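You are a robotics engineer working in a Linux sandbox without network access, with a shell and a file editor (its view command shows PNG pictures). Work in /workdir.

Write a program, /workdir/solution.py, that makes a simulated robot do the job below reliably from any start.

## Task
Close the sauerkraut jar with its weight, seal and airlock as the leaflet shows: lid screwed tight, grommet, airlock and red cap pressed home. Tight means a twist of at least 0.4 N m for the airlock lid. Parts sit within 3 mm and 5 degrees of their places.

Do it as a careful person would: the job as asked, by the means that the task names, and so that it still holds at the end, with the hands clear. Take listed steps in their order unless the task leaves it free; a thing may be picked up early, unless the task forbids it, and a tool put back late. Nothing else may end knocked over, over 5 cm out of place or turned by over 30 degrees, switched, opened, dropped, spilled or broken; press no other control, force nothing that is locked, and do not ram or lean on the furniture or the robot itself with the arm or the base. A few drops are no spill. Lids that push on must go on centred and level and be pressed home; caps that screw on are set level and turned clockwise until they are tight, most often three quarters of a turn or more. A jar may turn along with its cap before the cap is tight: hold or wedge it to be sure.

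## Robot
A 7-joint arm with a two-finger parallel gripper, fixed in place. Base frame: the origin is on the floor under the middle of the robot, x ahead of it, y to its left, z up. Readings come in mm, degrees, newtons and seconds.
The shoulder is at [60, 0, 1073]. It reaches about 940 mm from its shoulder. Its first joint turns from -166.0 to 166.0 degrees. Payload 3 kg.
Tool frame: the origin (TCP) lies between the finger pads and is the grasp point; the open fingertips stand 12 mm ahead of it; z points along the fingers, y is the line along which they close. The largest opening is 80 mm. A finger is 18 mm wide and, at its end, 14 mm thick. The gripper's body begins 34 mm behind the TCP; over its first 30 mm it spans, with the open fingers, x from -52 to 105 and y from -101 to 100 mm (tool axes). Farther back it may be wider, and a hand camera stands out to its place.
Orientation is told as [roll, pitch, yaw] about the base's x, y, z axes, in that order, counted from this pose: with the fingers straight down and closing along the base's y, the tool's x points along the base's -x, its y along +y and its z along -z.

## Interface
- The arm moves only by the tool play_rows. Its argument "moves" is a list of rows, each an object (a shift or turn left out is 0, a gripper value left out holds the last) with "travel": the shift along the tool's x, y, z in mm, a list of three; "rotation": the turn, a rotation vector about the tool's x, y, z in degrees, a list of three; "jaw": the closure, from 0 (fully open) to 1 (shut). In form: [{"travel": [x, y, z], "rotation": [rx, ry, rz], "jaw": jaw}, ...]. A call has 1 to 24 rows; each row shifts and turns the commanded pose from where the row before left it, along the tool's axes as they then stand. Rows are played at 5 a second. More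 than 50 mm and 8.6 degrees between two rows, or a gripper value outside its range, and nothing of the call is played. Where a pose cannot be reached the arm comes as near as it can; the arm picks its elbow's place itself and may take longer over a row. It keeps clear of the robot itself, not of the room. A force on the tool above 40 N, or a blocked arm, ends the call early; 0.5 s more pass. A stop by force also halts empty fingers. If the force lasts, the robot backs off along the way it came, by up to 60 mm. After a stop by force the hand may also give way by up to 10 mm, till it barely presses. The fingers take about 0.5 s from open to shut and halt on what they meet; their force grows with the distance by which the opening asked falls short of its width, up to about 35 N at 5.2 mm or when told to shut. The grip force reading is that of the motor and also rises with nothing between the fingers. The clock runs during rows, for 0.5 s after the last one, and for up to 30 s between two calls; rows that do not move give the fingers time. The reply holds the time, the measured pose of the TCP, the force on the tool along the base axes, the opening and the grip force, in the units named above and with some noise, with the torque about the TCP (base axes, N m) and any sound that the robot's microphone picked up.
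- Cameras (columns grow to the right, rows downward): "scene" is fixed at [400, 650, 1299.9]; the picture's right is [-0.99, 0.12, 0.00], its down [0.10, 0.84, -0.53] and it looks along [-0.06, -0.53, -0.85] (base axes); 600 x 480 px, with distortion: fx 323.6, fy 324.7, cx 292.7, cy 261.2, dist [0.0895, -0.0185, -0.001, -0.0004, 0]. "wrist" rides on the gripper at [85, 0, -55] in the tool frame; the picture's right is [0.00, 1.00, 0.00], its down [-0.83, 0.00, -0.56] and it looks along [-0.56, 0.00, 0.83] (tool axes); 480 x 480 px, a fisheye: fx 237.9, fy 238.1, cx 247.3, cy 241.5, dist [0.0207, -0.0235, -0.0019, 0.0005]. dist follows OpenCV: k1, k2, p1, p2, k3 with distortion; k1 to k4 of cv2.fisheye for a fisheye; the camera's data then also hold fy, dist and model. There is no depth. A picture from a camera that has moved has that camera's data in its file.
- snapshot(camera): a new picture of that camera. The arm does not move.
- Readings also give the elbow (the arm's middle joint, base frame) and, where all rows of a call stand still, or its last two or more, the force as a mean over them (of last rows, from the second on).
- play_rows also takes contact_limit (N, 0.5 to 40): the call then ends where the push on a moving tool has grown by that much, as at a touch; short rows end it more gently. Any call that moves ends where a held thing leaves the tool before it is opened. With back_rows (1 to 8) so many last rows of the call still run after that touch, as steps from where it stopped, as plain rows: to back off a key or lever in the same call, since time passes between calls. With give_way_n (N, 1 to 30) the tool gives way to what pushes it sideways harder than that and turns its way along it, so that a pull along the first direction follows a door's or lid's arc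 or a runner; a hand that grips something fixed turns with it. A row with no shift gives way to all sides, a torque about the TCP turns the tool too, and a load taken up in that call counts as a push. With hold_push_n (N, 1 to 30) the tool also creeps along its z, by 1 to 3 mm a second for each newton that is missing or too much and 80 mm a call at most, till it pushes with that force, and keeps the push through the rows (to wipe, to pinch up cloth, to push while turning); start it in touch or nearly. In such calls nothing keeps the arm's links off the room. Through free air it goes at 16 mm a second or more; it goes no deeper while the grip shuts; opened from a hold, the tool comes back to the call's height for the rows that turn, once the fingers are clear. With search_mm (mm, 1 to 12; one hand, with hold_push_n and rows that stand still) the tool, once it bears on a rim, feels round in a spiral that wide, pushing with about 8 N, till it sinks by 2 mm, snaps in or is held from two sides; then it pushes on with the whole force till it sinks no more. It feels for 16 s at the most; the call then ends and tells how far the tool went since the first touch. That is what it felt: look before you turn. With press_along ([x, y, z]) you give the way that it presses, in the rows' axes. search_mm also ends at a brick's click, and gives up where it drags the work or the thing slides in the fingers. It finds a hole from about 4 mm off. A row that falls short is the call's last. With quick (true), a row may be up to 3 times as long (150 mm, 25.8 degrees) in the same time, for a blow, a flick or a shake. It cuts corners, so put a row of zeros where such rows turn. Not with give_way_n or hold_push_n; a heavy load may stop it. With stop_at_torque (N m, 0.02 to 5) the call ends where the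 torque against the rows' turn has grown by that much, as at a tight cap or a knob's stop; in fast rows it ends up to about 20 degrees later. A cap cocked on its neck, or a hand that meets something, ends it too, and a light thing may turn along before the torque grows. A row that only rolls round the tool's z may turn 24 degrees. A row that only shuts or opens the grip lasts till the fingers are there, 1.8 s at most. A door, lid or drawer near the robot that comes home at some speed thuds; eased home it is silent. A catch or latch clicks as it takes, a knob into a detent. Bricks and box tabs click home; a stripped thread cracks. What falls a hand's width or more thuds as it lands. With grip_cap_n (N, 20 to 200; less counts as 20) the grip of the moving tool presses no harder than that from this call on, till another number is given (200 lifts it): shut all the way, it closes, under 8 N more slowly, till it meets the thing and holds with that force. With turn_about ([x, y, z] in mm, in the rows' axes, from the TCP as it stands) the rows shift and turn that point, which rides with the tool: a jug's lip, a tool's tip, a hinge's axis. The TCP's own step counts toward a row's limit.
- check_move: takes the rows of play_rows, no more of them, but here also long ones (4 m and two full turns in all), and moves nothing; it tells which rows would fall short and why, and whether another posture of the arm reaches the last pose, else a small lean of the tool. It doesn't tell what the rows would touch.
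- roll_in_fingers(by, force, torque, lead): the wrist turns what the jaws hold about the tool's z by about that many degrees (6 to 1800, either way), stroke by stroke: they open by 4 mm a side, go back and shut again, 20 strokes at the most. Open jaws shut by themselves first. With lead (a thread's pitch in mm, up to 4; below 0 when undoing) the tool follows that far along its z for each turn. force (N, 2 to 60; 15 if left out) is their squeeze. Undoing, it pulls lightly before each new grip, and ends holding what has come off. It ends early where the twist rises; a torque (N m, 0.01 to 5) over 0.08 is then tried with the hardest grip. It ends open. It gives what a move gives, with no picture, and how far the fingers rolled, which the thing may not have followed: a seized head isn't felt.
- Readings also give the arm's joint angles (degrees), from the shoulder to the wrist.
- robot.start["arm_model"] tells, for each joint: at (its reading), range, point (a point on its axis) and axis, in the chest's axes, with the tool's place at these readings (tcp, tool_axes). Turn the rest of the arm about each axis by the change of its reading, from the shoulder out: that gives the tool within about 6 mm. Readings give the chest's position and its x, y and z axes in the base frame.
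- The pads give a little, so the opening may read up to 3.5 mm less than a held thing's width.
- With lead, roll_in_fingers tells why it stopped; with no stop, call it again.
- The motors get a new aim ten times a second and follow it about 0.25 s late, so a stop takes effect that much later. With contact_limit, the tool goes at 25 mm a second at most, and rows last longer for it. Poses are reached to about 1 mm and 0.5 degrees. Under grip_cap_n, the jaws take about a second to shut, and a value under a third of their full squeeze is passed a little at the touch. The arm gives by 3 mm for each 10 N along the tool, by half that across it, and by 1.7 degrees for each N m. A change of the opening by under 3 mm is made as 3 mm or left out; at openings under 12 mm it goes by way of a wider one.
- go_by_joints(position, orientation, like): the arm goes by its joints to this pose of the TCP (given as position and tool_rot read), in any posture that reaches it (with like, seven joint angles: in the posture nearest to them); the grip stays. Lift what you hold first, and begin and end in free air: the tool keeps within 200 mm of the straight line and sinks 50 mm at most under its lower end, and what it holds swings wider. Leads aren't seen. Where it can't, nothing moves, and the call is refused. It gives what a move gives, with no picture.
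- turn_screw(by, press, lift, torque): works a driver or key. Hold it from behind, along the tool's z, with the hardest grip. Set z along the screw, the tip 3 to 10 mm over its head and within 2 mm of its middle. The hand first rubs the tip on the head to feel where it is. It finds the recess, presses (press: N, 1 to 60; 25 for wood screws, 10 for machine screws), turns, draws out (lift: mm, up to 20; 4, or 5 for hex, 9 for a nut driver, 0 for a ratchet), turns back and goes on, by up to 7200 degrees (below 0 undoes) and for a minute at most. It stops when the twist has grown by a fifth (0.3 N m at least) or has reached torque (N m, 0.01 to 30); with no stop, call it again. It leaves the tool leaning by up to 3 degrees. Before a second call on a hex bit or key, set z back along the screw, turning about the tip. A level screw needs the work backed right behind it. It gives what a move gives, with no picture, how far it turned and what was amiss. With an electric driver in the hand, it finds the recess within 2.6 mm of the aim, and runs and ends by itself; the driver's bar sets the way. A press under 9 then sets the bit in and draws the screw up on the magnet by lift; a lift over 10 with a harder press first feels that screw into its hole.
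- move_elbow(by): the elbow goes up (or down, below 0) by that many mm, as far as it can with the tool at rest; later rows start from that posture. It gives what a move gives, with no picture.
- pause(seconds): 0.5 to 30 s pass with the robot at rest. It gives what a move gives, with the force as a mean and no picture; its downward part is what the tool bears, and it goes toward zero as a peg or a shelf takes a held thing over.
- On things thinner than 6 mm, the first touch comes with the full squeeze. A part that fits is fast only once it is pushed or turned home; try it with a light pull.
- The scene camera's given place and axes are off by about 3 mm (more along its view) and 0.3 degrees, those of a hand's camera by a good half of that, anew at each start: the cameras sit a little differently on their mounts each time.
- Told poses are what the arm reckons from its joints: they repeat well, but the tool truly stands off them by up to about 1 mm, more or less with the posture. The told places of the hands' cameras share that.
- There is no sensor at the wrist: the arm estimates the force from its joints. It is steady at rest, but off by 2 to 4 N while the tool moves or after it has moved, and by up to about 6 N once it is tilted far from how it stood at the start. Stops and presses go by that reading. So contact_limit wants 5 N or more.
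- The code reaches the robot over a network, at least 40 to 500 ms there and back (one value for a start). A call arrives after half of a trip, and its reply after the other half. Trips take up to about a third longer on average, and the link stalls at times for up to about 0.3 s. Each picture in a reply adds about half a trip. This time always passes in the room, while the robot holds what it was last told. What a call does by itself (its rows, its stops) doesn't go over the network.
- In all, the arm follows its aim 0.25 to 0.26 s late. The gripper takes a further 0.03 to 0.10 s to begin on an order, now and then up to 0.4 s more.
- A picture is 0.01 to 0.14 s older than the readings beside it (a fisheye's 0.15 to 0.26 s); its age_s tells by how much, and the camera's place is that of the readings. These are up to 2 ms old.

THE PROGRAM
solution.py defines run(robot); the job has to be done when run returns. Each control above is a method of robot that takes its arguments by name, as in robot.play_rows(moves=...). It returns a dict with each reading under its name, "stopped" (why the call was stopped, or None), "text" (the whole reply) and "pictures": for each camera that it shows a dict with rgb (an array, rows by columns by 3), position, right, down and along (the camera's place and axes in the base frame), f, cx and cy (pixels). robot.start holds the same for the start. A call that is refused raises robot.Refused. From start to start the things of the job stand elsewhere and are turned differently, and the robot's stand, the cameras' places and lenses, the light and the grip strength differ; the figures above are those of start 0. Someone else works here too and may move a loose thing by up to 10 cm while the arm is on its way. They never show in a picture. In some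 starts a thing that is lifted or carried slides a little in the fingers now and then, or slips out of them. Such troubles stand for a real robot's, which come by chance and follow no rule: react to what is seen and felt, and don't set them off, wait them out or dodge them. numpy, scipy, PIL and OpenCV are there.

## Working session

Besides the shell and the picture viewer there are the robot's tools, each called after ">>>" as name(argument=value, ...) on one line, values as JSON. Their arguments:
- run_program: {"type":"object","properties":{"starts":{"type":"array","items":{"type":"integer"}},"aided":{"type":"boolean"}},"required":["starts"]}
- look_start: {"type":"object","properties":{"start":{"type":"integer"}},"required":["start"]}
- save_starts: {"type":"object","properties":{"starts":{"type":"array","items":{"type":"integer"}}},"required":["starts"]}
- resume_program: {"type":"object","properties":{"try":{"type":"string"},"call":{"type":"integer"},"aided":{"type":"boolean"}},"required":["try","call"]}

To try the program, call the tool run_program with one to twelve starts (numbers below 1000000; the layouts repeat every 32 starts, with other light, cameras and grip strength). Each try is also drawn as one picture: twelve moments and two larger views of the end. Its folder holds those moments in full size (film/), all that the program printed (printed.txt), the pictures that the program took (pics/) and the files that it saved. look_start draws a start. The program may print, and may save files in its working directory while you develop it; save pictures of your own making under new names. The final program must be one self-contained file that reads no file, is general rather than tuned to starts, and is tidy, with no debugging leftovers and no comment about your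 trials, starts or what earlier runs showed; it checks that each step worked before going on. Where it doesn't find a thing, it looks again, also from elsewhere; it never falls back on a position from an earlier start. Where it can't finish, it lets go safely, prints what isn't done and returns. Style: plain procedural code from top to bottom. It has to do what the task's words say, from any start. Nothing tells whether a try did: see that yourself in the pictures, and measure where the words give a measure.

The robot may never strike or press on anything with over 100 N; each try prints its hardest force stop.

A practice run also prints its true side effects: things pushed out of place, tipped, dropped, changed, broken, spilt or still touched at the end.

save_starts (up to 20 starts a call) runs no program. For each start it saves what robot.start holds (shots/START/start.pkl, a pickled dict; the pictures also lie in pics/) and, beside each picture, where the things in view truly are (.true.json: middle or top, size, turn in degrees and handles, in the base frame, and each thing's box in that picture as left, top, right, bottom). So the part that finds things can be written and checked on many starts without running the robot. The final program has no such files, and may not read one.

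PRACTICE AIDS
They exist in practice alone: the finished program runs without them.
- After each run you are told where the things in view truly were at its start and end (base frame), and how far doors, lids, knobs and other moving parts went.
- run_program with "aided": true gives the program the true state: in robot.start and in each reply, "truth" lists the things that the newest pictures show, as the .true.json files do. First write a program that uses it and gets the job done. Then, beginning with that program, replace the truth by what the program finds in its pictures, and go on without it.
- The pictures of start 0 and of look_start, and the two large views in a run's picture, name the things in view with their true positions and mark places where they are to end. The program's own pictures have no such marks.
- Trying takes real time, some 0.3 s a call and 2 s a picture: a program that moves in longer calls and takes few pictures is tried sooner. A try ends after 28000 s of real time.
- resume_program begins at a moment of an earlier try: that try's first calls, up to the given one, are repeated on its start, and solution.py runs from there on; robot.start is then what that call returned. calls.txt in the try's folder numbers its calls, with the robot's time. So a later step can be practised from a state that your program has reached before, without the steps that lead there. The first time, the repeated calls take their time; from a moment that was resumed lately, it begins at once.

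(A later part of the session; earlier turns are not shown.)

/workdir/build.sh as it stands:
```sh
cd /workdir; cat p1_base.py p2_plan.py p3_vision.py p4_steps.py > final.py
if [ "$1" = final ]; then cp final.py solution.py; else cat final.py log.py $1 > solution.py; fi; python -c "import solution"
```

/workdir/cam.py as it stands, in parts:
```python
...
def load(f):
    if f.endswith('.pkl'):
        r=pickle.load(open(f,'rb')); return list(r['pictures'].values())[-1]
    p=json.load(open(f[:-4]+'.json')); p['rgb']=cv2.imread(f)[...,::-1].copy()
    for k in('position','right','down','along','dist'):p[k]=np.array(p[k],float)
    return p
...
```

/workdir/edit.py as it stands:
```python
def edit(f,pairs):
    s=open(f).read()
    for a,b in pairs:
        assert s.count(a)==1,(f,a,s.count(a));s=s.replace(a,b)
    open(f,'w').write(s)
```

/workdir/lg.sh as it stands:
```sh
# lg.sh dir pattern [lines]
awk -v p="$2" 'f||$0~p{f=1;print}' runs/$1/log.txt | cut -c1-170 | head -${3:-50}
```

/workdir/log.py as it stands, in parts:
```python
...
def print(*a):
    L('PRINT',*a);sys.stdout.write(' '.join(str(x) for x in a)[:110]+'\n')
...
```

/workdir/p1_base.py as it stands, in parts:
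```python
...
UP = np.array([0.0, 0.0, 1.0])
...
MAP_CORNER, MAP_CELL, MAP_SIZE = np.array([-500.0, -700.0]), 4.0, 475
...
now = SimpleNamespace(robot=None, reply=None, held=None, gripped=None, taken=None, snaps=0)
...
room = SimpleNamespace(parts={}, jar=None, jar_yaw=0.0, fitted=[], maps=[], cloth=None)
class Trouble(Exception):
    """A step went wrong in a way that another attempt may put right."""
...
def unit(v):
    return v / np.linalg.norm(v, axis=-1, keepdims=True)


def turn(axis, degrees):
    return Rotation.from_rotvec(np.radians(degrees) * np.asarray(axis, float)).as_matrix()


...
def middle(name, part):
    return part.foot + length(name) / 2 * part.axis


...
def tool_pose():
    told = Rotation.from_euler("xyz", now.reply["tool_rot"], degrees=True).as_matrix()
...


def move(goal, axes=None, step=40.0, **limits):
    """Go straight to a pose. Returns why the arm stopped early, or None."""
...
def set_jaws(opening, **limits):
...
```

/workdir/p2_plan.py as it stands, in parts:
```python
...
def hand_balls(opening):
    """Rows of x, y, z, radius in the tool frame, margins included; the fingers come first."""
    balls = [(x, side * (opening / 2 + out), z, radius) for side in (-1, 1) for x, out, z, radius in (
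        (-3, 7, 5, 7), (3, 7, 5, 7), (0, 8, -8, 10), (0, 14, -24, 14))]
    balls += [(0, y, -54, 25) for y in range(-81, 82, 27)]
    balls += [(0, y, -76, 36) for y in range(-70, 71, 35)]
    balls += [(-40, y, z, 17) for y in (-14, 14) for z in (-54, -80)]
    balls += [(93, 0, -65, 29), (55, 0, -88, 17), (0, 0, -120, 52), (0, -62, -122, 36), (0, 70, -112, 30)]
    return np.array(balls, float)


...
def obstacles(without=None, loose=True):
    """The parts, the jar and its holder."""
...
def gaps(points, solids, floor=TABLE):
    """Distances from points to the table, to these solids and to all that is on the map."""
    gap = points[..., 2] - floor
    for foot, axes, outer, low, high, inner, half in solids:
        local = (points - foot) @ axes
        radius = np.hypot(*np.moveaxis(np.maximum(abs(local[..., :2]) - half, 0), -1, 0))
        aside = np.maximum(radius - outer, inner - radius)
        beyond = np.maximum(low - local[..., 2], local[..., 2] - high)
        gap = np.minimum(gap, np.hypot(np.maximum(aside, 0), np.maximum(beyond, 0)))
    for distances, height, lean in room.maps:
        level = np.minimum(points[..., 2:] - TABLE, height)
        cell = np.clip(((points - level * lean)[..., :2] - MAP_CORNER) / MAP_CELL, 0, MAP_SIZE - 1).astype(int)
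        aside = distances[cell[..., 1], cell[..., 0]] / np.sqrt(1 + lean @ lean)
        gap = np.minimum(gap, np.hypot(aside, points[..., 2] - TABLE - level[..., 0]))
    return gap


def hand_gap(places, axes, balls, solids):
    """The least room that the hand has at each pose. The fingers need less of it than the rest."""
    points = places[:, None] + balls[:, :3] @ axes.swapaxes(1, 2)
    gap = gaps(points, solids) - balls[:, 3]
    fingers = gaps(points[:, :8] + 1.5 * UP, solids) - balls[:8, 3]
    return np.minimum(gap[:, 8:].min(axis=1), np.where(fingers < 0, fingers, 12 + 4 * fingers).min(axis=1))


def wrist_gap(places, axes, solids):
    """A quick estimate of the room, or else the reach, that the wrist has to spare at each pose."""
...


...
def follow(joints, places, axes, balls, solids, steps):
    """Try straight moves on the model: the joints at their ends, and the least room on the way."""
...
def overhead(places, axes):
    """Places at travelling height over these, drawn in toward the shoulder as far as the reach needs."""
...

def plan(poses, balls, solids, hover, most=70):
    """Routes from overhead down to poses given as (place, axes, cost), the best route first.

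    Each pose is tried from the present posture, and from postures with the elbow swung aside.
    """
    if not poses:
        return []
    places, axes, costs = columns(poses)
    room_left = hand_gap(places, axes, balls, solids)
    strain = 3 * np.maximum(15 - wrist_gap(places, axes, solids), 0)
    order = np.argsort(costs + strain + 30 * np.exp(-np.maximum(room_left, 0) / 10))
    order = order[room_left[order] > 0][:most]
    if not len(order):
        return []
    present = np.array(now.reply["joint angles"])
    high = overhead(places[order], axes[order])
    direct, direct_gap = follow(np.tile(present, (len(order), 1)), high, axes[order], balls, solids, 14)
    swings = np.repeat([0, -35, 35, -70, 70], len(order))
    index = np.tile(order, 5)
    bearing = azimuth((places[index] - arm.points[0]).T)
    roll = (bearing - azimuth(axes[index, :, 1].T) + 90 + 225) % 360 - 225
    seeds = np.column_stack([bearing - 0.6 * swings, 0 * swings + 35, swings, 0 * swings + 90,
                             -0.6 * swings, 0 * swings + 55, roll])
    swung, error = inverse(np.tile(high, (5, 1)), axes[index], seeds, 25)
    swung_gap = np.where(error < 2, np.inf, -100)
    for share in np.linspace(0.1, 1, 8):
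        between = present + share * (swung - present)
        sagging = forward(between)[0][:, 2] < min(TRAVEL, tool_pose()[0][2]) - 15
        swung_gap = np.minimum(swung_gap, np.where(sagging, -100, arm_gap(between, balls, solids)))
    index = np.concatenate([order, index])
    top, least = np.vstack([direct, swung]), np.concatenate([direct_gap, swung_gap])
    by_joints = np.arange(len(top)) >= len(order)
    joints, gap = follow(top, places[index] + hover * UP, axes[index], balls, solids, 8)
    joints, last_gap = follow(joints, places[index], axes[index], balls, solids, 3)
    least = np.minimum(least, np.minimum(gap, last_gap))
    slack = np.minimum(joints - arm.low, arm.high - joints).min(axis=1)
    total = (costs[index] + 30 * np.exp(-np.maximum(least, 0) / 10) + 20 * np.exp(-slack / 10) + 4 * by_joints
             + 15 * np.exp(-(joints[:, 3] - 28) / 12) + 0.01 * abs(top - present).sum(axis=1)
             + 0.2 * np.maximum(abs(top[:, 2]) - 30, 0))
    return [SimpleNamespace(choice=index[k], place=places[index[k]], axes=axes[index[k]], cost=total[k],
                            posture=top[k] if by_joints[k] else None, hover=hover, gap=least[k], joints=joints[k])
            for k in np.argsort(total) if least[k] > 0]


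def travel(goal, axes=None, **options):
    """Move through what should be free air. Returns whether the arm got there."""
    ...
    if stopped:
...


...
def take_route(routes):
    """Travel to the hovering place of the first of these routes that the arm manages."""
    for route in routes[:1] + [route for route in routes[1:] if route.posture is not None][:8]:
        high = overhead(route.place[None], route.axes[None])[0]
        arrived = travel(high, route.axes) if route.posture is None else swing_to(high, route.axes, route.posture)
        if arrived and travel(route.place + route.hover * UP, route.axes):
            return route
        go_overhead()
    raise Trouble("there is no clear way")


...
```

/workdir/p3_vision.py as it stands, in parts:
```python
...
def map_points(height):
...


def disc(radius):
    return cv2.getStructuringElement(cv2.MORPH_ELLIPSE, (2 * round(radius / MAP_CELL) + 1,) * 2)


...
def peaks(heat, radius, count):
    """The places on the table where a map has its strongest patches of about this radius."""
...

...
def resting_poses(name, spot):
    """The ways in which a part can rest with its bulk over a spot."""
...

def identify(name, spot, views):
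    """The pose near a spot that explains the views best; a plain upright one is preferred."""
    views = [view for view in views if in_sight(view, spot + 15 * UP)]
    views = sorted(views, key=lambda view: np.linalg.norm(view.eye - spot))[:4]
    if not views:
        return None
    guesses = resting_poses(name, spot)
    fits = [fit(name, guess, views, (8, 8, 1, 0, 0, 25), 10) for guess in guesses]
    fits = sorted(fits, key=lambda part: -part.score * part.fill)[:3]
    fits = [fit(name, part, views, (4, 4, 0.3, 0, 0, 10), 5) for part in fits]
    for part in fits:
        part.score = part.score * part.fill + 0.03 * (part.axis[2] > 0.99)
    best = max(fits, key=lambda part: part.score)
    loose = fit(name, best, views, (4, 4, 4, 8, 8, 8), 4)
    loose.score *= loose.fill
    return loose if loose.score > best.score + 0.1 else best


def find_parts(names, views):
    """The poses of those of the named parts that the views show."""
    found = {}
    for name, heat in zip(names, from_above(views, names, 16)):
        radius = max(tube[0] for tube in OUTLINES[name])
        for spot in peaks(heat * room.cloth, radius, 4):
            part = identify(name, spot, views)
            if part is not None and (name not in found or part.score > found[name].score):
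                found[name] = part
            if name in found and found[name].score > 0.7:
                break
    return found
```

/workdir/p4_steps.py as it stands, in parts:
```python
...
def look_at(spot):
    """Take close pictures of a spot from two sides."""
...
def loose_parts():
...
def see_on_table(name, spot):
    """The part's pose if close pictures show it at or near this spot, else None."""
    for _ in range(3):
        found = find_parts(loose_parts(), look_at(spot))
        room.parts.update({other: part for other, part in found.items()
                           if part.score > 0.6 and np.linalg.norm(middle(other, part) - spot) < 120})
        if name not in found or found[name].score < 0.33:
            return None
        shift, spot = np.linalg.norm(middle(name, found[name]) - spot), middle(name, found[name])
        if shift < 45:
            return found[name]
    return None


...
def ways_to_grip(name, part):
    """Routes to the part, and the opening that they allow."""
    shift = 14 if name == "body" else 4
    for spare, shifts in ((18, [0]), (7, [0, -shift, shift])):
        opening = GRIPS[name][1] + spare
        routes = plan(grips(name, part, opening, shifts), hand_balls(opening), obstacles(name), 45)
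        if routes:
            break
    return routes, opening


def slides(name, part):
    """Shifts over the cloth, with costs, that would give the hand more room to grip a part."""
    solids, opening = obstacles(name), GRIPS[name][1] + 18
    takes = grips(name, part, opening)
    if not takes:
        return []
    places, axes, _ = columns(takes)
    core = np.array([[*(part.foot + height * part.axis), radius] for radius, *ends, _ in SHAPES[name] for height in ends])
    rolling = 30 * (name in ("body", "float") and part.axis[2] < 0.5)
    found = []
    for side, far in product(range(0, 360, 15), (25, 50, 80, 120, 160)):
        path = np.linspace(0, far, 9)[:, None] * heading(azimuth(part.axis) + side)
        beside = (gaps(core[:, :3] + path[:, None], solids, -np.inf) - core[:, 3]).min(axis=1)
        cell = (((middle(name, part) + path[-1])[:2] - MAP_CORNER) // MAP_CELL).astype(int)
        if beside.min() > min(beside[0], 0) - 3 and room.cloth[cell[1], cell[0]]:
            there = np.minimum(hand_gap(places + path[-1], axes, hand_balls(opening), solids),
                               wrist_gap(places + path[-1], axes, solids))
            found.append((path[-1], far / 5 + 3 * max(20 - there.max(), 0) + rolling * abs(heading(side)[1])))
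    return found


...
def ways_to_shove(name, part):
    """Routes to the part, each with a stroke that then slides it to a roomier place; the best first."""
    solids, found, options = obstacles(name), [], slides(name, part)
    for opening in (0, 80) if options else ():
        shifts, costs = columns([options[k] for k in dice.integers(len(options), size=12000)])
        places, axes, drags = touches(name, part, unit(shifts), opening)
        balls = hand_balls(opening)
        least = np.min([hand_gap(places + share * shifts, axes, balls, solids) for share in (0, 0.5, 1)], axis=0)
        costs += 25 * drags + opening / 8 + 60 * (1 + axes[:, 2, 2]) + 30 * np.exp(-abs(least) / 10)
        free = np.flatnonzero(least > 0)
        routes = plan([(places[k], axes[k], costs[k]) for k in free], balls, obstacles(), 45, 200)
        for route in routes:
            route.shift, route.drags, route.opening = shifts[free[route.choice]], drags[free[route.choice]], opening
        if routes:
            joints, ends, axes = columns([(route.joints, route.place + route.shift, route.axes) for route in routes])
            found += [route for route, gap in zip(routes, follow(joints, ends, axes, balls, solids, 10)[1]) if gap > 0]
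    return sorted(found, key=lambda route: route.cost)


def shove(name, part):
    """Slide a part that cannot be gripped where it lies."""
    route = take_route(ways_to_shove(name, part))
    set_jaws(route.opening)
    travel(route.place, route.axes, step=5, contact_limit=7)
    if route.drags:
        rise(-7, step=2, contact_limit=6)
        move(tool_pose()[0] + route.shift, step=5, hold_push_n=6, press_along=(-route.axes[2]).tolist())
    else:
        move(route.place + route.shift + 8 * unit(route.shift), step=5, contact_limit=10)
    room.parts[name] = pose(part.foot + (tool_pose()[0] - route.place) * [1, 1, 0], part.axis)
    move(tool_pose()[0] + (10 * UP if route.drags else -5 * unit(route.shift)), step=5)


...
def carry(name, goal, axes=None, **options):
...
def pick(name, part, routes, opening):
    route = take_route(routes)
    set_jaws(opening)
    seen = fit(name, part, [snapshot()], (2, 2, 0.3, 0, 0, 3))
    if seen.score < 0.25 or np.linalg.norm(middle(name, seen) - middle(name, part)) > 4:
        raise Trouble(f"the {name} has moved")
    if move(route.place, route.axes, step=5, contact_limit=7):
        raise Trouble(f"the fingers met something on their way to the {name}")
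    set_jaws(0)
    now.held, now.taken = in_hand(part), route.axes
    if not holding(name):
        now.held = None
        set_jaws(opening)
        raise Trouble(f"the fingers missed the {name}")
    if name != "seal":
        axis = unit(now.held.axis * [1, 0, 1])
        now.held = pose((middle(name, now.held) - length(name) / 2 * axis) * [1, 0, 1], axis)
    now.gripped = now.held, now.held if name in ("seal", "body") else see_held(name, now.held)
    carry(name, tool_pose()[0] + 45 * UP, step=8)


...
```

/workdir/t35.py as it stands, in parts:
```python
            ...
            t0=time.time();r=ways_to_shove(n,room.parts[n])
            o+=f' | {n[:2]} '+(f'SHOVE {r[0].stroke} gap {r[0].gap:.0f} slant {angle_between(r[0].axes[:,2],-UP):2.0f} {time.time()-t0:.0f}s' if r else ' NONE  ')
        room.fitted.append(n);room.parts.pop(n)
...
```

```bash
cd /workdir; python - <<'E'
from edit import edit
edit('p2_plan.py',[('''        (-3, 7, 5, 7), (3, 7, 5, 7), (0, 8, -8, 10), (0, 14, -24, 14))]
''','''        (-6, 3.5, 9, 3.5), (6, 3.5, 9, 3.5), (-6, 10.5, 9, 3.5), (6, 10.5, 9, 3.5),
        (-3, 7, 1, 7.5), (3, 7, 1, 7.5), (0, 8, -10, 10.5), (0, 14, -24, 14))]
'''),
('''    gap = gaps(points, solids) - balls[:, 3]
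    fingers = gaps(points[:, :8] + 1.5 * UP, solids) - balls[:8, 3]
    return np.minimum(gap[:, 8:].min(axis=1), np.where(fingers < 0, fingers, 12 + 4 * fingers).min(axis=1))
''','''    points[:, :16] += UP
    gap = gaps(points, solids) - balls[:, 3]
    gap[:, :16] *= np.where(gap[:, :16] > 0, 6, 1)
    return gap.min(axis=1)


def descents(places, axes, balls, solids, hover, slanting):
    """For each pose, where to hover before it, and the least room that the hand has on its way down."""
    rises, rooms = [0 * places + hover * UP] + [-hover * axes[:, :, 2]] * slanting, []
    for rise in rises:
        path = [share * rise for share in np.linspace(0, 1, 10)] + [rise + up * UP for up in range(8, 240, 8)]
        rooms.append(np.min([hand_gap(places + shift, axes, balls, solids) for shift in path], axis=0))
    slanted = rooms[-1] > rooms[0] + 2
    return places + np.where(slanted[:, None], rises[-1], rises[0]), np.where(slanted, rooms[-1], rooms[0])
'''),
('''def plan(poses, balls, solids, hover, most=70):''','''def plan(poses, balls, solids, hover, slanting=False, most=70):'''),
('''    room_left = hand_gap(places, axes, balls, solids)
    strain = 3 * np.maximum(15 - wrist_gap(places, axes, solids), 0)
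    order = np.argsort(costs + strain + 30 * np.exp(-np.maximum(room_left, 0) / 10))
    order = order[room_left[order] > 0][:most]
    if not len(order):
        return []
    present = np.array(now.reply["joint angles"])
    high = overhead(places[order], axes[order])
''','''    rough = costs + 3 * np.maximum(15 - wrist_gap(places, axes, solids), 0)
    hovers, room_left = places.copy(), hand_gap(places, axes, balls, solids)
    order = best_few(rough, room_left, 4 * most)
    if len(order):
        hovers[order], room_left[order] = descents(places[order], axes[order], balls, solids, hover, slanting)
        order = order[best_few(rough[order], room_left[order], most)]
    if not len(order):
        return []
    present = np.array(now.reply["joint angles"])
    high = overhead(hovers[order], axes[order])
'''),
('''    joints, gap = follow(top, places[index] + hover * UP, axes[index], balls, solids, 8)
    joints, last_gap = follow(joints, places[index], axes[index], balls, solids, 3)
    least = np.minimum(least, np.minimum(gap, last_gap))
''','''    joints, gap = follow(top, hovers[index], axes[index], balls, solids, 10)
    joints, last_gap = follow(joints, places[index], axes[index], balls, solids, 3)
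    least = np.min([least, gap, last_gap, room_left[index]], axis=0)
'''),
('''    total = (costs[index] + 30 * np.exp(-np.maximum(least, 0) / 10) + 20''','''    total = (costs[index] + tightness(least) + 20'''),
('''posture=top[k] if by_joints[k] else None, hover=hover, gap=least[k], joints=joints[k])''','''posture=top[k] if by_joints[k] else None, hover=hovers[index[k]], gap=least[k], joints=joints[k])'''),
('''def plan(poses''','''def tightness(gap):
    return 40 * np.exp(-np.maximum(gap, 0) / 8)


def best_few(costs, gap, count):
    order = np.argsort(costs + tightness(gap))
    return order[gap[order] > 0][:count]


def plan(poses'''),
('''overhead(route.place[None], route.axes[None])[0]''','''overhead(route.hover[None], route.axes[None])[0]'''),
('''        if arrived and travel(route.place + route.hover * UP, route.axes):
''','''        if arrived and travel(route.hover, route.axes, step=40 if route.gap > 12 else 12):
''')])
edit('p4_steps.py',[('''obstacles(name), 45)
        if routes:''','''obstacles(name), 45, True)
        if routes:'''),
('''obstacles(), 45, 200)''','''obstacles(), 45, True, 200)'''),
('''30 * np.exp(-abs(least) / 10)''','''tightness(least)'''),
('''far / 5 + 3 * max(20 - there.max(), 0)''','''far / 8 + 2.5 * max(25 - np.sort(there)[-4:].mean(), 0)'''),
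('''    carry(name, tool_pose()[0] + 45 * UP, step=8)
''','''    carry(name, route.hover, step=8)
'''),
('''    move(tool_pose()[0] + (10 * UP if route.drags else -5 * unit(route.shift)), step=5)
''','''    if not route.drags:
        move(tool_pose()[0] - 5 * unit(route.shift), step=5)
    travel(tool_pose()[0] + route.hover - route.place, step=5, contact_limit=8)
'''),
('''    if move(route.place, route.axes, step=5, contact_limit=7):
        raise Trouble(f"the fingers met something on their way to the {name}")
''','''    approach(name, route)
'''),
('''    travel(route.place, route.axes, step=5, contact_limit=7)
    if route.drags:''','''    approach(name, route)
    if route.drags:'''),
('''def shove(name, part):''','''def approach(name, route):
    if move(route.place, route.axes, step=5, contact_limit=7):
        travel(route.hover, step=10)
        raise Trouble(f"the fingers met something on their way to the {name}")


def shove(name, part):'''),
('''        set_jaws(opening)
        raise Trouble(f"the fingers missed''','''        set_jaws(opening)
        travel(route.hover, step=10)
        raise Trouble(f"the fingers missed'''),
('''        found = find_parts(loose_parts(), look_at(spot))
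''','''        found = find_parts(loose_parts(), look_at(spot), np.linalg.norm(map_points(0) - spot, axis=-1) < 170)
''')])
edit('p3_vision.py',[('''def find_parts(names, views):
    """The poses of those of the named parts that the views show."""''','''def find_parts(names, views, region=True):
    """The poses of those of the named parts that the views show in a region of the map."""'''),
('''peaks(heat * room.cloth, radius, 4)''','''peaks(heat * (room.cloth & region), radius, 4)'''),
('''    guesses = resting_poses(name, spot)
''','''    ledges = [height for height in (8, 24) if abs(gaps(spot + height * UP, [], -np.inf)) < 10]
    guesses = [guess for height in [0] + ledges for guess in resting_poses(name, spot + height * UP)]
''')])
E
python - <<'E'
from edit import edit
import os;os.chdir('/workdir')
edit('p3_vision.py',[('''    ledges = [height for height in (8, 24) if abs(gaps(spot + height * UP, [], -np.inf)) < 10]
    guesses = [guess for height in [0] + ledges for guess in resting_poses(name, spot + height * UP)]
''','''    guesses = [guess for height in ledges(spot) for guess in resting_poses(name, spot + height * UP)]
'''),
('''def identify(name''','''def ledges(spot):
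    """The heights on which a part near this spot may rest: the cloth, the holder's plate, the block."""
    plate = (abs((spot - room.jar) @ turn(UP, room.jar_yaw)) < (83, 96, 1)).all()
    return [0] + [8] * int(plate) + [24] * int(room.maps[1][0][cell_of(spot)] < 8)


def identify(name'''),
('''def disc(radius):''','''def cell_of(points):
    column, row = np.moveaxis(np.clip((points[..., :2] - MAP_CORNER) / MAP_CELL, 0, MAP_SIZE - 1).astype(int), -1, 0)
    return row, column


def disc(radius):''')])
edit('p2_plan.py',[('''        cell = np.clip(((points - level * lean)[..., :2] - MAP_CORNER) / MAP_CELL, 0, MAP_SIZE - 1).astype(int)
        aside = distances[cell[..., 1], cell[..., 0]] / np.sqrt(1 + lean @ lean)
''','''        aside = distances[cell_of(points - level * lean)] / np.sqrt(1 + lean @ lean)
''')])
edit('p4_steps.py',[('''        cell = (((middle(name, part) + path[-1])[:2] - MAP_CORNER) // MAP_CELL).astype(int)
''',''),('room.cloth[cell[1], cell[0]]','room.cloth[cell_of(middle(name, part) + path[-1])]')])
E
sh build.sh; sed -i 's/r\[0\].stroke/r[0].shift/' t35.py; export OMP_NUM_THREADS=1;time (python t35.py 0 16 > tmp/o1 &  python t35.py 16 32 > tmp/o2; wait); cat tmp/o1 tmp/o2
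for s in 160 134 135 142 145 157; do grep -E "let_go float|see_on_jar float" runs/027_start$s/log.txt | cut -c1-120 | sed -n '1p;3p'; done
```

```text
 0 | we  20  0  | se  39  0  | li  64  0  | gr   3 23* | bo SHOVE [-28.6  74.7   0. ] gap 14 slant 14 13s | fl  82  0  | ca  12  0 
 1 | we  60  8  | se  43  0  | li  34  8  | gr  21  8  | bo   4 37  | fl  82  0  | ca  12  0 
 2 | we  65  0  | se  18  8  | li  43 30  | gr SHOVE [-21.6 -12.6   0. ] gap 16 slant 26 6s | bo  21 15  | fl  36  0  | ca  12  0 
 3 | we  65  0  | se  49  0  | li  48  0  | gr  42  0  | bo  12 22  | fl  14 30  | ca  12  0 
 4 | we  39  0  | se  49  0  | li  64  0  | gr  24 15  | bo  23  8  | fl  31  0  | ca  12 15 
 5 | we  55  0  | se  44  8  | li  25  8  | gr  33  0  | bo  20 15  | fl  55  0  | ca  12  0 
 6 | we  49  0  | se  32  0  | li  50  0  | gr   7 30* | bo  22 15  | fl  82  0  | ca  12  0 
 7 | we  44  0  | se  23  0  | li  61  0  | gr   6  8  | bo   4 23  | fl  79  0  | ca  12  0 
 8 | we  18  0  | se  35  0  | li  22  0  | gr  12 15  | bo  18  8  | fl  47  0  | ca  12  0 
 9 | we  36  0  | se  49  0  | li  37  0  | gr  22  8  | bo  16 15  | fl  14 15  | ca  12  0 
10 | we  65  0  | se  28  0  | li  64  0  | gr   7 15  | bo  16 15  | fl  32  0  | ca  12  0 
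11 | we  47  0  | se  16  0  | li  58  0  | gr  34  0  | bo  19 15  | fl  70  0  | ca  12  0 
12 | we  52  0  | se  42  0  | li  34  8  | gr  35  0  | bo  18 23  | fl  24 15  | ca  14  8 
13 | we  55  0  | se  29  0  | li  21  8  | gr  38  0  | bo  18 23  | fl  77  0  | ca  12  0 
14 | we  65  0  | se  49  0  | li SHOVE [-24.1   6.5   0. ] gap 24 slant 14 13s | gr  15  8  | bo  17 17  | fl  30  0  | ca  14  8 
15 | we  53  0  | se  49  0  | li  62  0  | gr  14 23  | bo   4 47  | fl  82  0  | ca  12  0 
16 | we  18  0  | se  35  0  | li  28  0  | gr  23  8  | bo  22 15  | fl  57 15  | ca  12  0 
17 | we  35  0  | se  31  0  | li  53  0  | gr  35  8  | bo   7 17* | fl  37  0  | ca  12  0 
18 | we  65  0  | se  40  0  | li  19  0  | gr  35  0  | bo  14 15  | fl  65  0  | ca  12  0 
19 | we  38  0  | se  32  8  | li  64  0  | gr  32  0  | bo  12 40  | fl  44  0  | ca  12  0 
20 | we  47  0  | se  41  0  | li  44  0  | gr  23 15  | bo  18  0  | fl  78  0  | ca  16 15 
21 | we  44  0  | se  49  0  | li  60  0  | gr  29  8  | bo  18 17  | fl  26 23  | ca  12  0 
22 | we  34  0  | se  28  0  | li  19  8  | gr  38  0  | bo  10 30  | fl  22  0  | ca  12  0 
23 | we  29  8  | se  49  0  | li  34  0  | gr  17  8  | bo   1 15  | fl  82  0  | ca  12  0 
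24 | we  36  0  | se  49  0  | li  33  8  | gr  16  0  | bo   5 40  | fl  82  0  | ca  12  0 
25 | we  31  8  | se  49  0  | li  64  0  | gr  21  0  | bo  15 15  | fl  82  0  | ca  12  0 
26 | we  49  0  | se  25  0  | li  44  0  | gr  13  8  | bo  27 15  | fl  35  0  | ca  12  0 
27 | we  65  0  | se  49  0  | li  64  0  | gr   9  0  | bo  16 15  | fl  27  0  | ca  15 15 
28 | we  38  0  | se  19  0  | li  48  0  | gr  30 15  | bo  18 21  | fl  82  0  | ca  12  0 
29 | we  46  0  | se  14  0  | li  28  0  | gr  26  8  | bo SHOVE [ 67.  -99.6   0. ] gap 14 slant  9 12s | fl  29  0  | ca  12  0 
30 | we  46  0  | se  38  0  | li  32  8  | gr  33  0  | bo  21 21* | fl  82  0  | ca  19 30 
31 | we  51  0  | se  23  0  | li  19  0  | gr  25  8  | bo   6 15  | fl  70  0  | ca  12  0 
[489 802s] >> let_go float foot [ 0.4  0.1 235. ] err [ 0.4 -0.8 1. ] tilt 0.4/1 true [ 0  0 999]
[502 818s]  fit see_on_jar float's top v70 score 0.89 moved [-0. 0. -0.] 0.0deg 
[603 972s] >> let_go float foot [ -0.3  0.6 235. ] err [-0.2 0.4 0. ] tilt 0.3/0 true [  0  0 1000]
[616 989s]  fit see_on_jar float's top v86 score 0.86 moved [-0. 0. 0.] 0.0deg 
[436 827s] >> let_go float foot [ 0.2  0.3 236.2] err [ 0.8 -0.4 0.2] tilt 0.1/0 true [  0  0 1001]
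[449 848s]  fit see_on_jar float's top v62 score 0.91 moved [-0. 0. 0.] 0.0deg 
[395 636s] >> let_go float foot [ -0.5  0.3 235.2] err [-0.5 -0.1 0.2] tilt 0.1/1 true [  0  1 1000]
[408 652s]  fit see_on_jar float's top v57 score 0.73 moved [0. 0. 0.] 0.0deg 
[405 702s] >> let_go float foot [ 0.4  0.3 235.9] err [-0.4 0.6 -0.1] tilt 0.2/1 true [  1  0 1001]
[418 721s]  fit see_on_jar float's top v57 score 0.85 moved [-0. 0. -0.] 0.0deg 
[445 824s] >> let_go float foot [ 0.6  0.4 235.5] err [ 0.3 -0.9 0.5] tilt 0.5/0 true [  0  1 1000]
[458 844s]  fit see_on_jar float's top v62 score 0.87 moved [0. 0. 0.] 0.0deg 
real	2m53.548s
user	5m11.374s
sys	0m1.644s
```

```bash
cd /workdir; for s in 160 134 135 142 145 157; do grep -E "see_on_jar float" runs/027_start$s/log.txt | cut -c1-120 | sed -n '1p'; done; python - <<'E'
import pickle,glob,numpy as np
for s in (160,134,135,142,145,157):
    last=None;o=[]
    for f in sorted(glob.glob(f'runs/027_start{s}/v*.pkl'))[-16:]:
        r=pickle.load(open(f,'rb'));T=r['T']
        if T['float']['centre'][2]==983:
            c=(tuple(np.array(T['float']['centre'][:2])-T['jar']['centre'][:2]),T['float']['tilt'])
            if c!=last:o.append(f"{f[-8:-4]} {np.array(c[0])} {c[1]}")
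            last=c
    print(s,*o,sep='; ')
E
sh lg.sh 027_start135 ">> put_on cap" 40 | grep -v " plan "
```

```text
[502 818s]  fit see_on_jar float's top v70 score 0.89 moved [ 0.1 0. -0.3] 0.0deg 
[616 989s]  fit see_on_jar float's top v86 score 0.86 moved [-0.1 -0.2 -0.5] 0.0deg 
[449 848s]  fit see_on_jar float's top v62 score 0.90 moved [0.1 0.4 0.5] 0.0deg 
[408 652s]  fit see_on_jar float's top v57 score 0.73 moved [-0.3 0.8 -0.1] 0.0deg 
[418 721s]  fit see_on_jar float's top v57 score 0.85 moved [ 1. -1.6 0.2] 0.0deg 
[458 844s]  fit see_on_jar float's top v62 score 0.87 moved [ 0.5 0.2 -0.4] 0.0deg 
160; v069 [0. 0.] 0
134; v085 [0. 0.] 0
135; v061 [0. 0.] 0
142; v056 [0. 1.] 0
145; v056 [ 1. -2.] 0
157; v061 [0. 1.] 0; v070 [0. 0.] 0
[473 895s] >> put_on cap
[479 904s]  fit see_held cap v67 score 0.89 moved [ 0.3 -0.3 0.2] 1.4deg err [ 1.2 -0.7 0. ] tilt 1.5/0
[479 904s]  held cap slide [0. 0. 0.] 0.0deg 38.1 err [ 0.9 -0.2 -0.1] tilt 0.2/0
[483 911s]  . [ 595.3 199.6 1021.8] F [-1.  1.5 -1.7] Tz 0.08 38.1 [  0  0 1014] 0  STOP row 11: the force on the tool changed by as much as was ask
[483 911s] >> let_go cap foot [ -0.  -0.1 267.4] err [ 0.6 -0.7 -0.1] tilt 0.4/0 true [  0  0 1014]
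[496 932s]  fit see_on_jar cap v69 score 0.83 moved [ 0.5 -0.7 2. ] 5.1deg err [ 0.7 -0.9 1. ] tilt 5.1/0
[496 932s]  fit see_on_jar cap v69 score 0.82 moved [ 0. -0.1 0.1] 1.2deg err [ 0.7 -0.9 1.1] tilt 6.3/0
[496 932s] >> press_home cap
[499 937s]  shut 0.0 28.4
[501 941s]  . [ 595.7 199.8 1033.3] F [-1.4 0.1 -1.2] Tz 0.23 0.0 [  0  0 1014] 0  STOP row 8: the force on the tool changed by as much as was aske
[502 943s]  . [ 596. 200. 1033.] F [-2.5 -0.1 11.9] Tz 0.31 0.0 [  1  0 1014] 0 {'hold_push_n': 12} 
[503 946s]  . [ 596.  200. 1032.8] F [-2.7 0.1 17.6] Tz 0.49 0.0 [  1  0 1014] 0 {'hold_push_n': 18} 
[504 948s]  . [ 595.3 199.9 1031.6] F [-1.2 1.4 24.3] Tz 0.25 0.0 [  0  0 1013] 0 {'hold_push_n': 24} HEARD snap, pop 
[505 951s]  . [ 595.3 200. 1031.6] F [-1.1 0. 29.7] Tz 0.21 0.0 [  0  0 1013] 0 {'hold_push_n': 30} HEARD snap 
[506 953s]  . [ 595.5 199.9 1031.9] F [-2.8 0.5 1.7] Tz 0.02 0.0 [  0  0 1013] 0 {'hold_push_n': 2} 
[518 973s]  fit see_on_jar cap v71 score 0.86 moved [ 0.7 -0.  0.5] 5.3deg err [ 0.9 -0.4 0.5] tilt 5.3/0
[518 973s]  fit see_on_jar cap v71 score 0.86 moved [ 0.1 -0.  0. ] 1.1deg err [ 0.8 -0.4 0.5] tilt 6.4/0
[518 973s] PRINT The jar is closed
[518 973s] END real 878 cpu 82 snaps 3 weight[ 0 -1 884]0 seal[ 1  0 912]0 float[ 0  0 983]0 lid[ 0  0 921]0 body[ 0  0 974]0 cap[  0  0 1013]0 grommet[ 0  0 941]0
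```

```bash
cd /workdir && ls && wc -l p1_base.py p2_plan.py p3_vision.py p4_steps.py log.py solution.py && cat p1_base.py
```

```text
build.sh
cache.py
cam.py
data.py
dev.py
dev0.py
edit.py
ex0.py
ex1.py
final.py
kin0.py
lg.sh
lib0.py
log.py
mont.py
off.py
offp.py
p1_base.py
p2_plan.py
p3_vision.py
p4_steps.py
pics
runs
shots
show.py
solution.py
start0
stat1.py
stat2.py
t1.py
t10.py
t11.py
t2.py
t20.py
t21.py
t22.py
t23.py
t24.py
t3.py
t30.py
t31.py
t32.py
t33.py
t34.py
t35.py
t36.py
t37.py
t38.py
t39.py
t4.py
t40.py
t41.py
t42.py
t43.py
t5.py
t6.py
t7.py
t8.py
t9.py
tmp
   142 p1_base.py
   259 p2_plan.py
   370 p3_vision.py
   514 p4_steps.py
    74 log.py
  1359 solution.py
  2718 total
"""Close the sauerkraut jar: weight, seal, lid, grommet, airlock body, float, cap.

Lengths are in mm, angles in degrees, forces in N; positions are in the base frame.
"""
from itertools import product
from types import SimpleNamespace

import cv2
import numpy as np
from scipy.spatial.transform import Rotation

TABLE = 740.0
TRAVEL = 1100.0
UP = np.array([0.0, 0.0, 1.0])
TOOL_DOWN = np.diag([-1.0, 1.0, -1.0])
MAP_CORNER, MAP_CELL, MAP_SIZE = np.array([-500.0, -700.0]), 4.0, 475
RIM = 176.0

# Each part as coaxial tubes: outer radius, bottom, top, inner radius.
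SHAPES = {
    "weight": [(35, 0, 12, 0), (10.5, 12, 36, 0)],
    "seal": [(36, 0, 10, 33), (41.5, 10, 13, 33)],
    "lid": [(46.5, 0, 20, 0), (25, 20, 37, 0)],
    "grommet": [(7, 0, 9, 0), (12, 9, 19, 0)],
    "body": [(4, 0, 20, 0), (11, 20, 23, 0), (17, 23, 84, 0)],
    "float": [(11, 0, 50, 0)],
    "cap": [(20, 0, 13, 0)],
}
# Where the fingertips go, measured from the part's foot, and the opening at which they hold it.
GRIPS = {"weight": (24, 21.5), "seal": (8.5, 7.5), "lid": (24, 49), "grommet": (11, 22.5),
         "body": (44, 33), "float": (41, 21), "cap": (1.5, 38.5)}
# The height above the table at which each part's foot belongs.
SEATS = {"weight": 126.0, "seal": 166.0, "lid": 162.5, "grommet": 191.5, "body": 192.0, "float": 218.0, "cap": 266.5}
# The heights of the foot when the part is let go, and when it has missed its opening and stands on the rim.
RESTS = {"weight": (126, 176), "seal": (166, 176), "lid": (171, 180), "grommet": (191.5, 199.5),
         "body": (193, 210.5), "float": (235, 276), "cap": (267.5, 276)}
# When a part counts as put on: the least score, and how far aside, how high and how tilted it may be.
LEEWAY = {"weight": (0.35, 2, 8, 8), "seal": (0.45, 3, 4, 5), "lid": (0.45, 4, 14, 7), "grommet": (0.4, 3, 9, 12),
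          "body": (0.3, 5, 8, 10), "float": (0.4, 5, 8, 10), "cap": (0.4, 4, 9, 15)}
PUSH_FITS = ["grommet", "body", "cap"]

now = SimpleNamespace(robot=None, reply=None, held=None, gripped=None, taken=None, snaps=0)
arm = SimpleNamespace()
dice = np.random.default_rng(0)
camera = SimpleNamespace(mount=None, cream=None, error=np.zeros(6))
room = SimpleNamespace(parts={}, jar=None, jar_yaw=0.0, fitted=[], maps=[], cloth=None)


class Trouble(Exception):
    """A step went wrong in a way that another attempt may put right."""


# ---------------------------------------------------------------- geometry

def unit(v):
    return v / np.linalg.norm(v, axis=-1, keepdims=True)


def turn(axis, degrees):
    return Rotation.from_rotvec(np.radians(degrees) * np.asarray(axis, float)).as_matrix()


def heading(degrees):
    return turn(UP, degrees)[:, 0]


def azimuth(v):
    return np.degrees(np.arctan2(v[1], v[0]))


def angle_between(a, b):
    return np.degrees(np.arccos(np.clip(a @ b, -1, 1)))


def least_turn(a, b):
    """The smallest rotation that takes direction a to direction b."""
    return Rotation.align_vectors([b], [a])[0].as_matrix()


def pose(foot, axis=UP):
    return SimpleNamespace(foot=np.array(foot, float), axis=np.array(axis, float))


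def columns(rows):
    return [np.array(column) for column in zip(*rows)]


def length(name):
    return SHAPES[name][-1][2]


def middle(name, part):
    return part.foot + length(name) / 2 * part.axis


def seat(name):
    return pose(room.jar + SEATS[name] * UP)


def tool_axes(yaw, lean=0.0):
    """Fingers down, camera looking toward yaw; a positive lean points the fingers that way too."""
    return turn(UP, yaw) @ turn([0, 1, 0], -lean) @ TOOL_DOWN


# ---------------------------------------------------------------- moving

def act(call, **arguments):
    """Call the robot. A push fit snaps as it takes and pops as it lets go, so the sounds tell how many hold."""
    now.reply = getattr(now.robot, call)(**arguments)
    heard = now.reply.get("heard") or ""
    now.snaps += heard.count("snap") - heard.count("pop")
    return now.reply


def tool_pose():
    told = Rotation.from_euler("xyz", now.reply["tool_rot"], degrees=True).as_matrix()
    return np.array(now.reply["position"], float), told @ TOOL_DOWN


def move(goal, axes=None, step=40.0, **limits):
    """Go straight to a pose. Returns why the arm stopped early, or None."""
    place, old = tool_pose()
    spin = Rotation.from_matrix(old.T @ (old if axes is None else axes)).as_rotvec(degrees=True)
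    count = int(np.ceil(max(1, np.linalg.norm(goal - place) / step, np.linalg.norm(spin) / 8)))
    rows = []
    for k in range(count):
        row_axes = old @ Rotation.from_rotvec(spin * k / count, degrees=True).as_matrix()
        rows.append({"travel": (row_axes.T @ (goal - place) / count).tolist(),
                     "rotation": (spin / count).tolist()})
    for k in range(0, count, 24):
        if act("play_rows", moves=rows[k:k + 24], **limits)["stopped"]:
            return now.reply["stopped"]
    return None


def rise(height, **limits):
    return move(tool_pose()[0] + height * UP, **limits)


def set_jaws(opening, **limits):
    act("play_rows", moves=[{"jaw": float(np.clip(1 - opening / 80, 0, 1))}], **limits)
    return now.reply["opening"]
```

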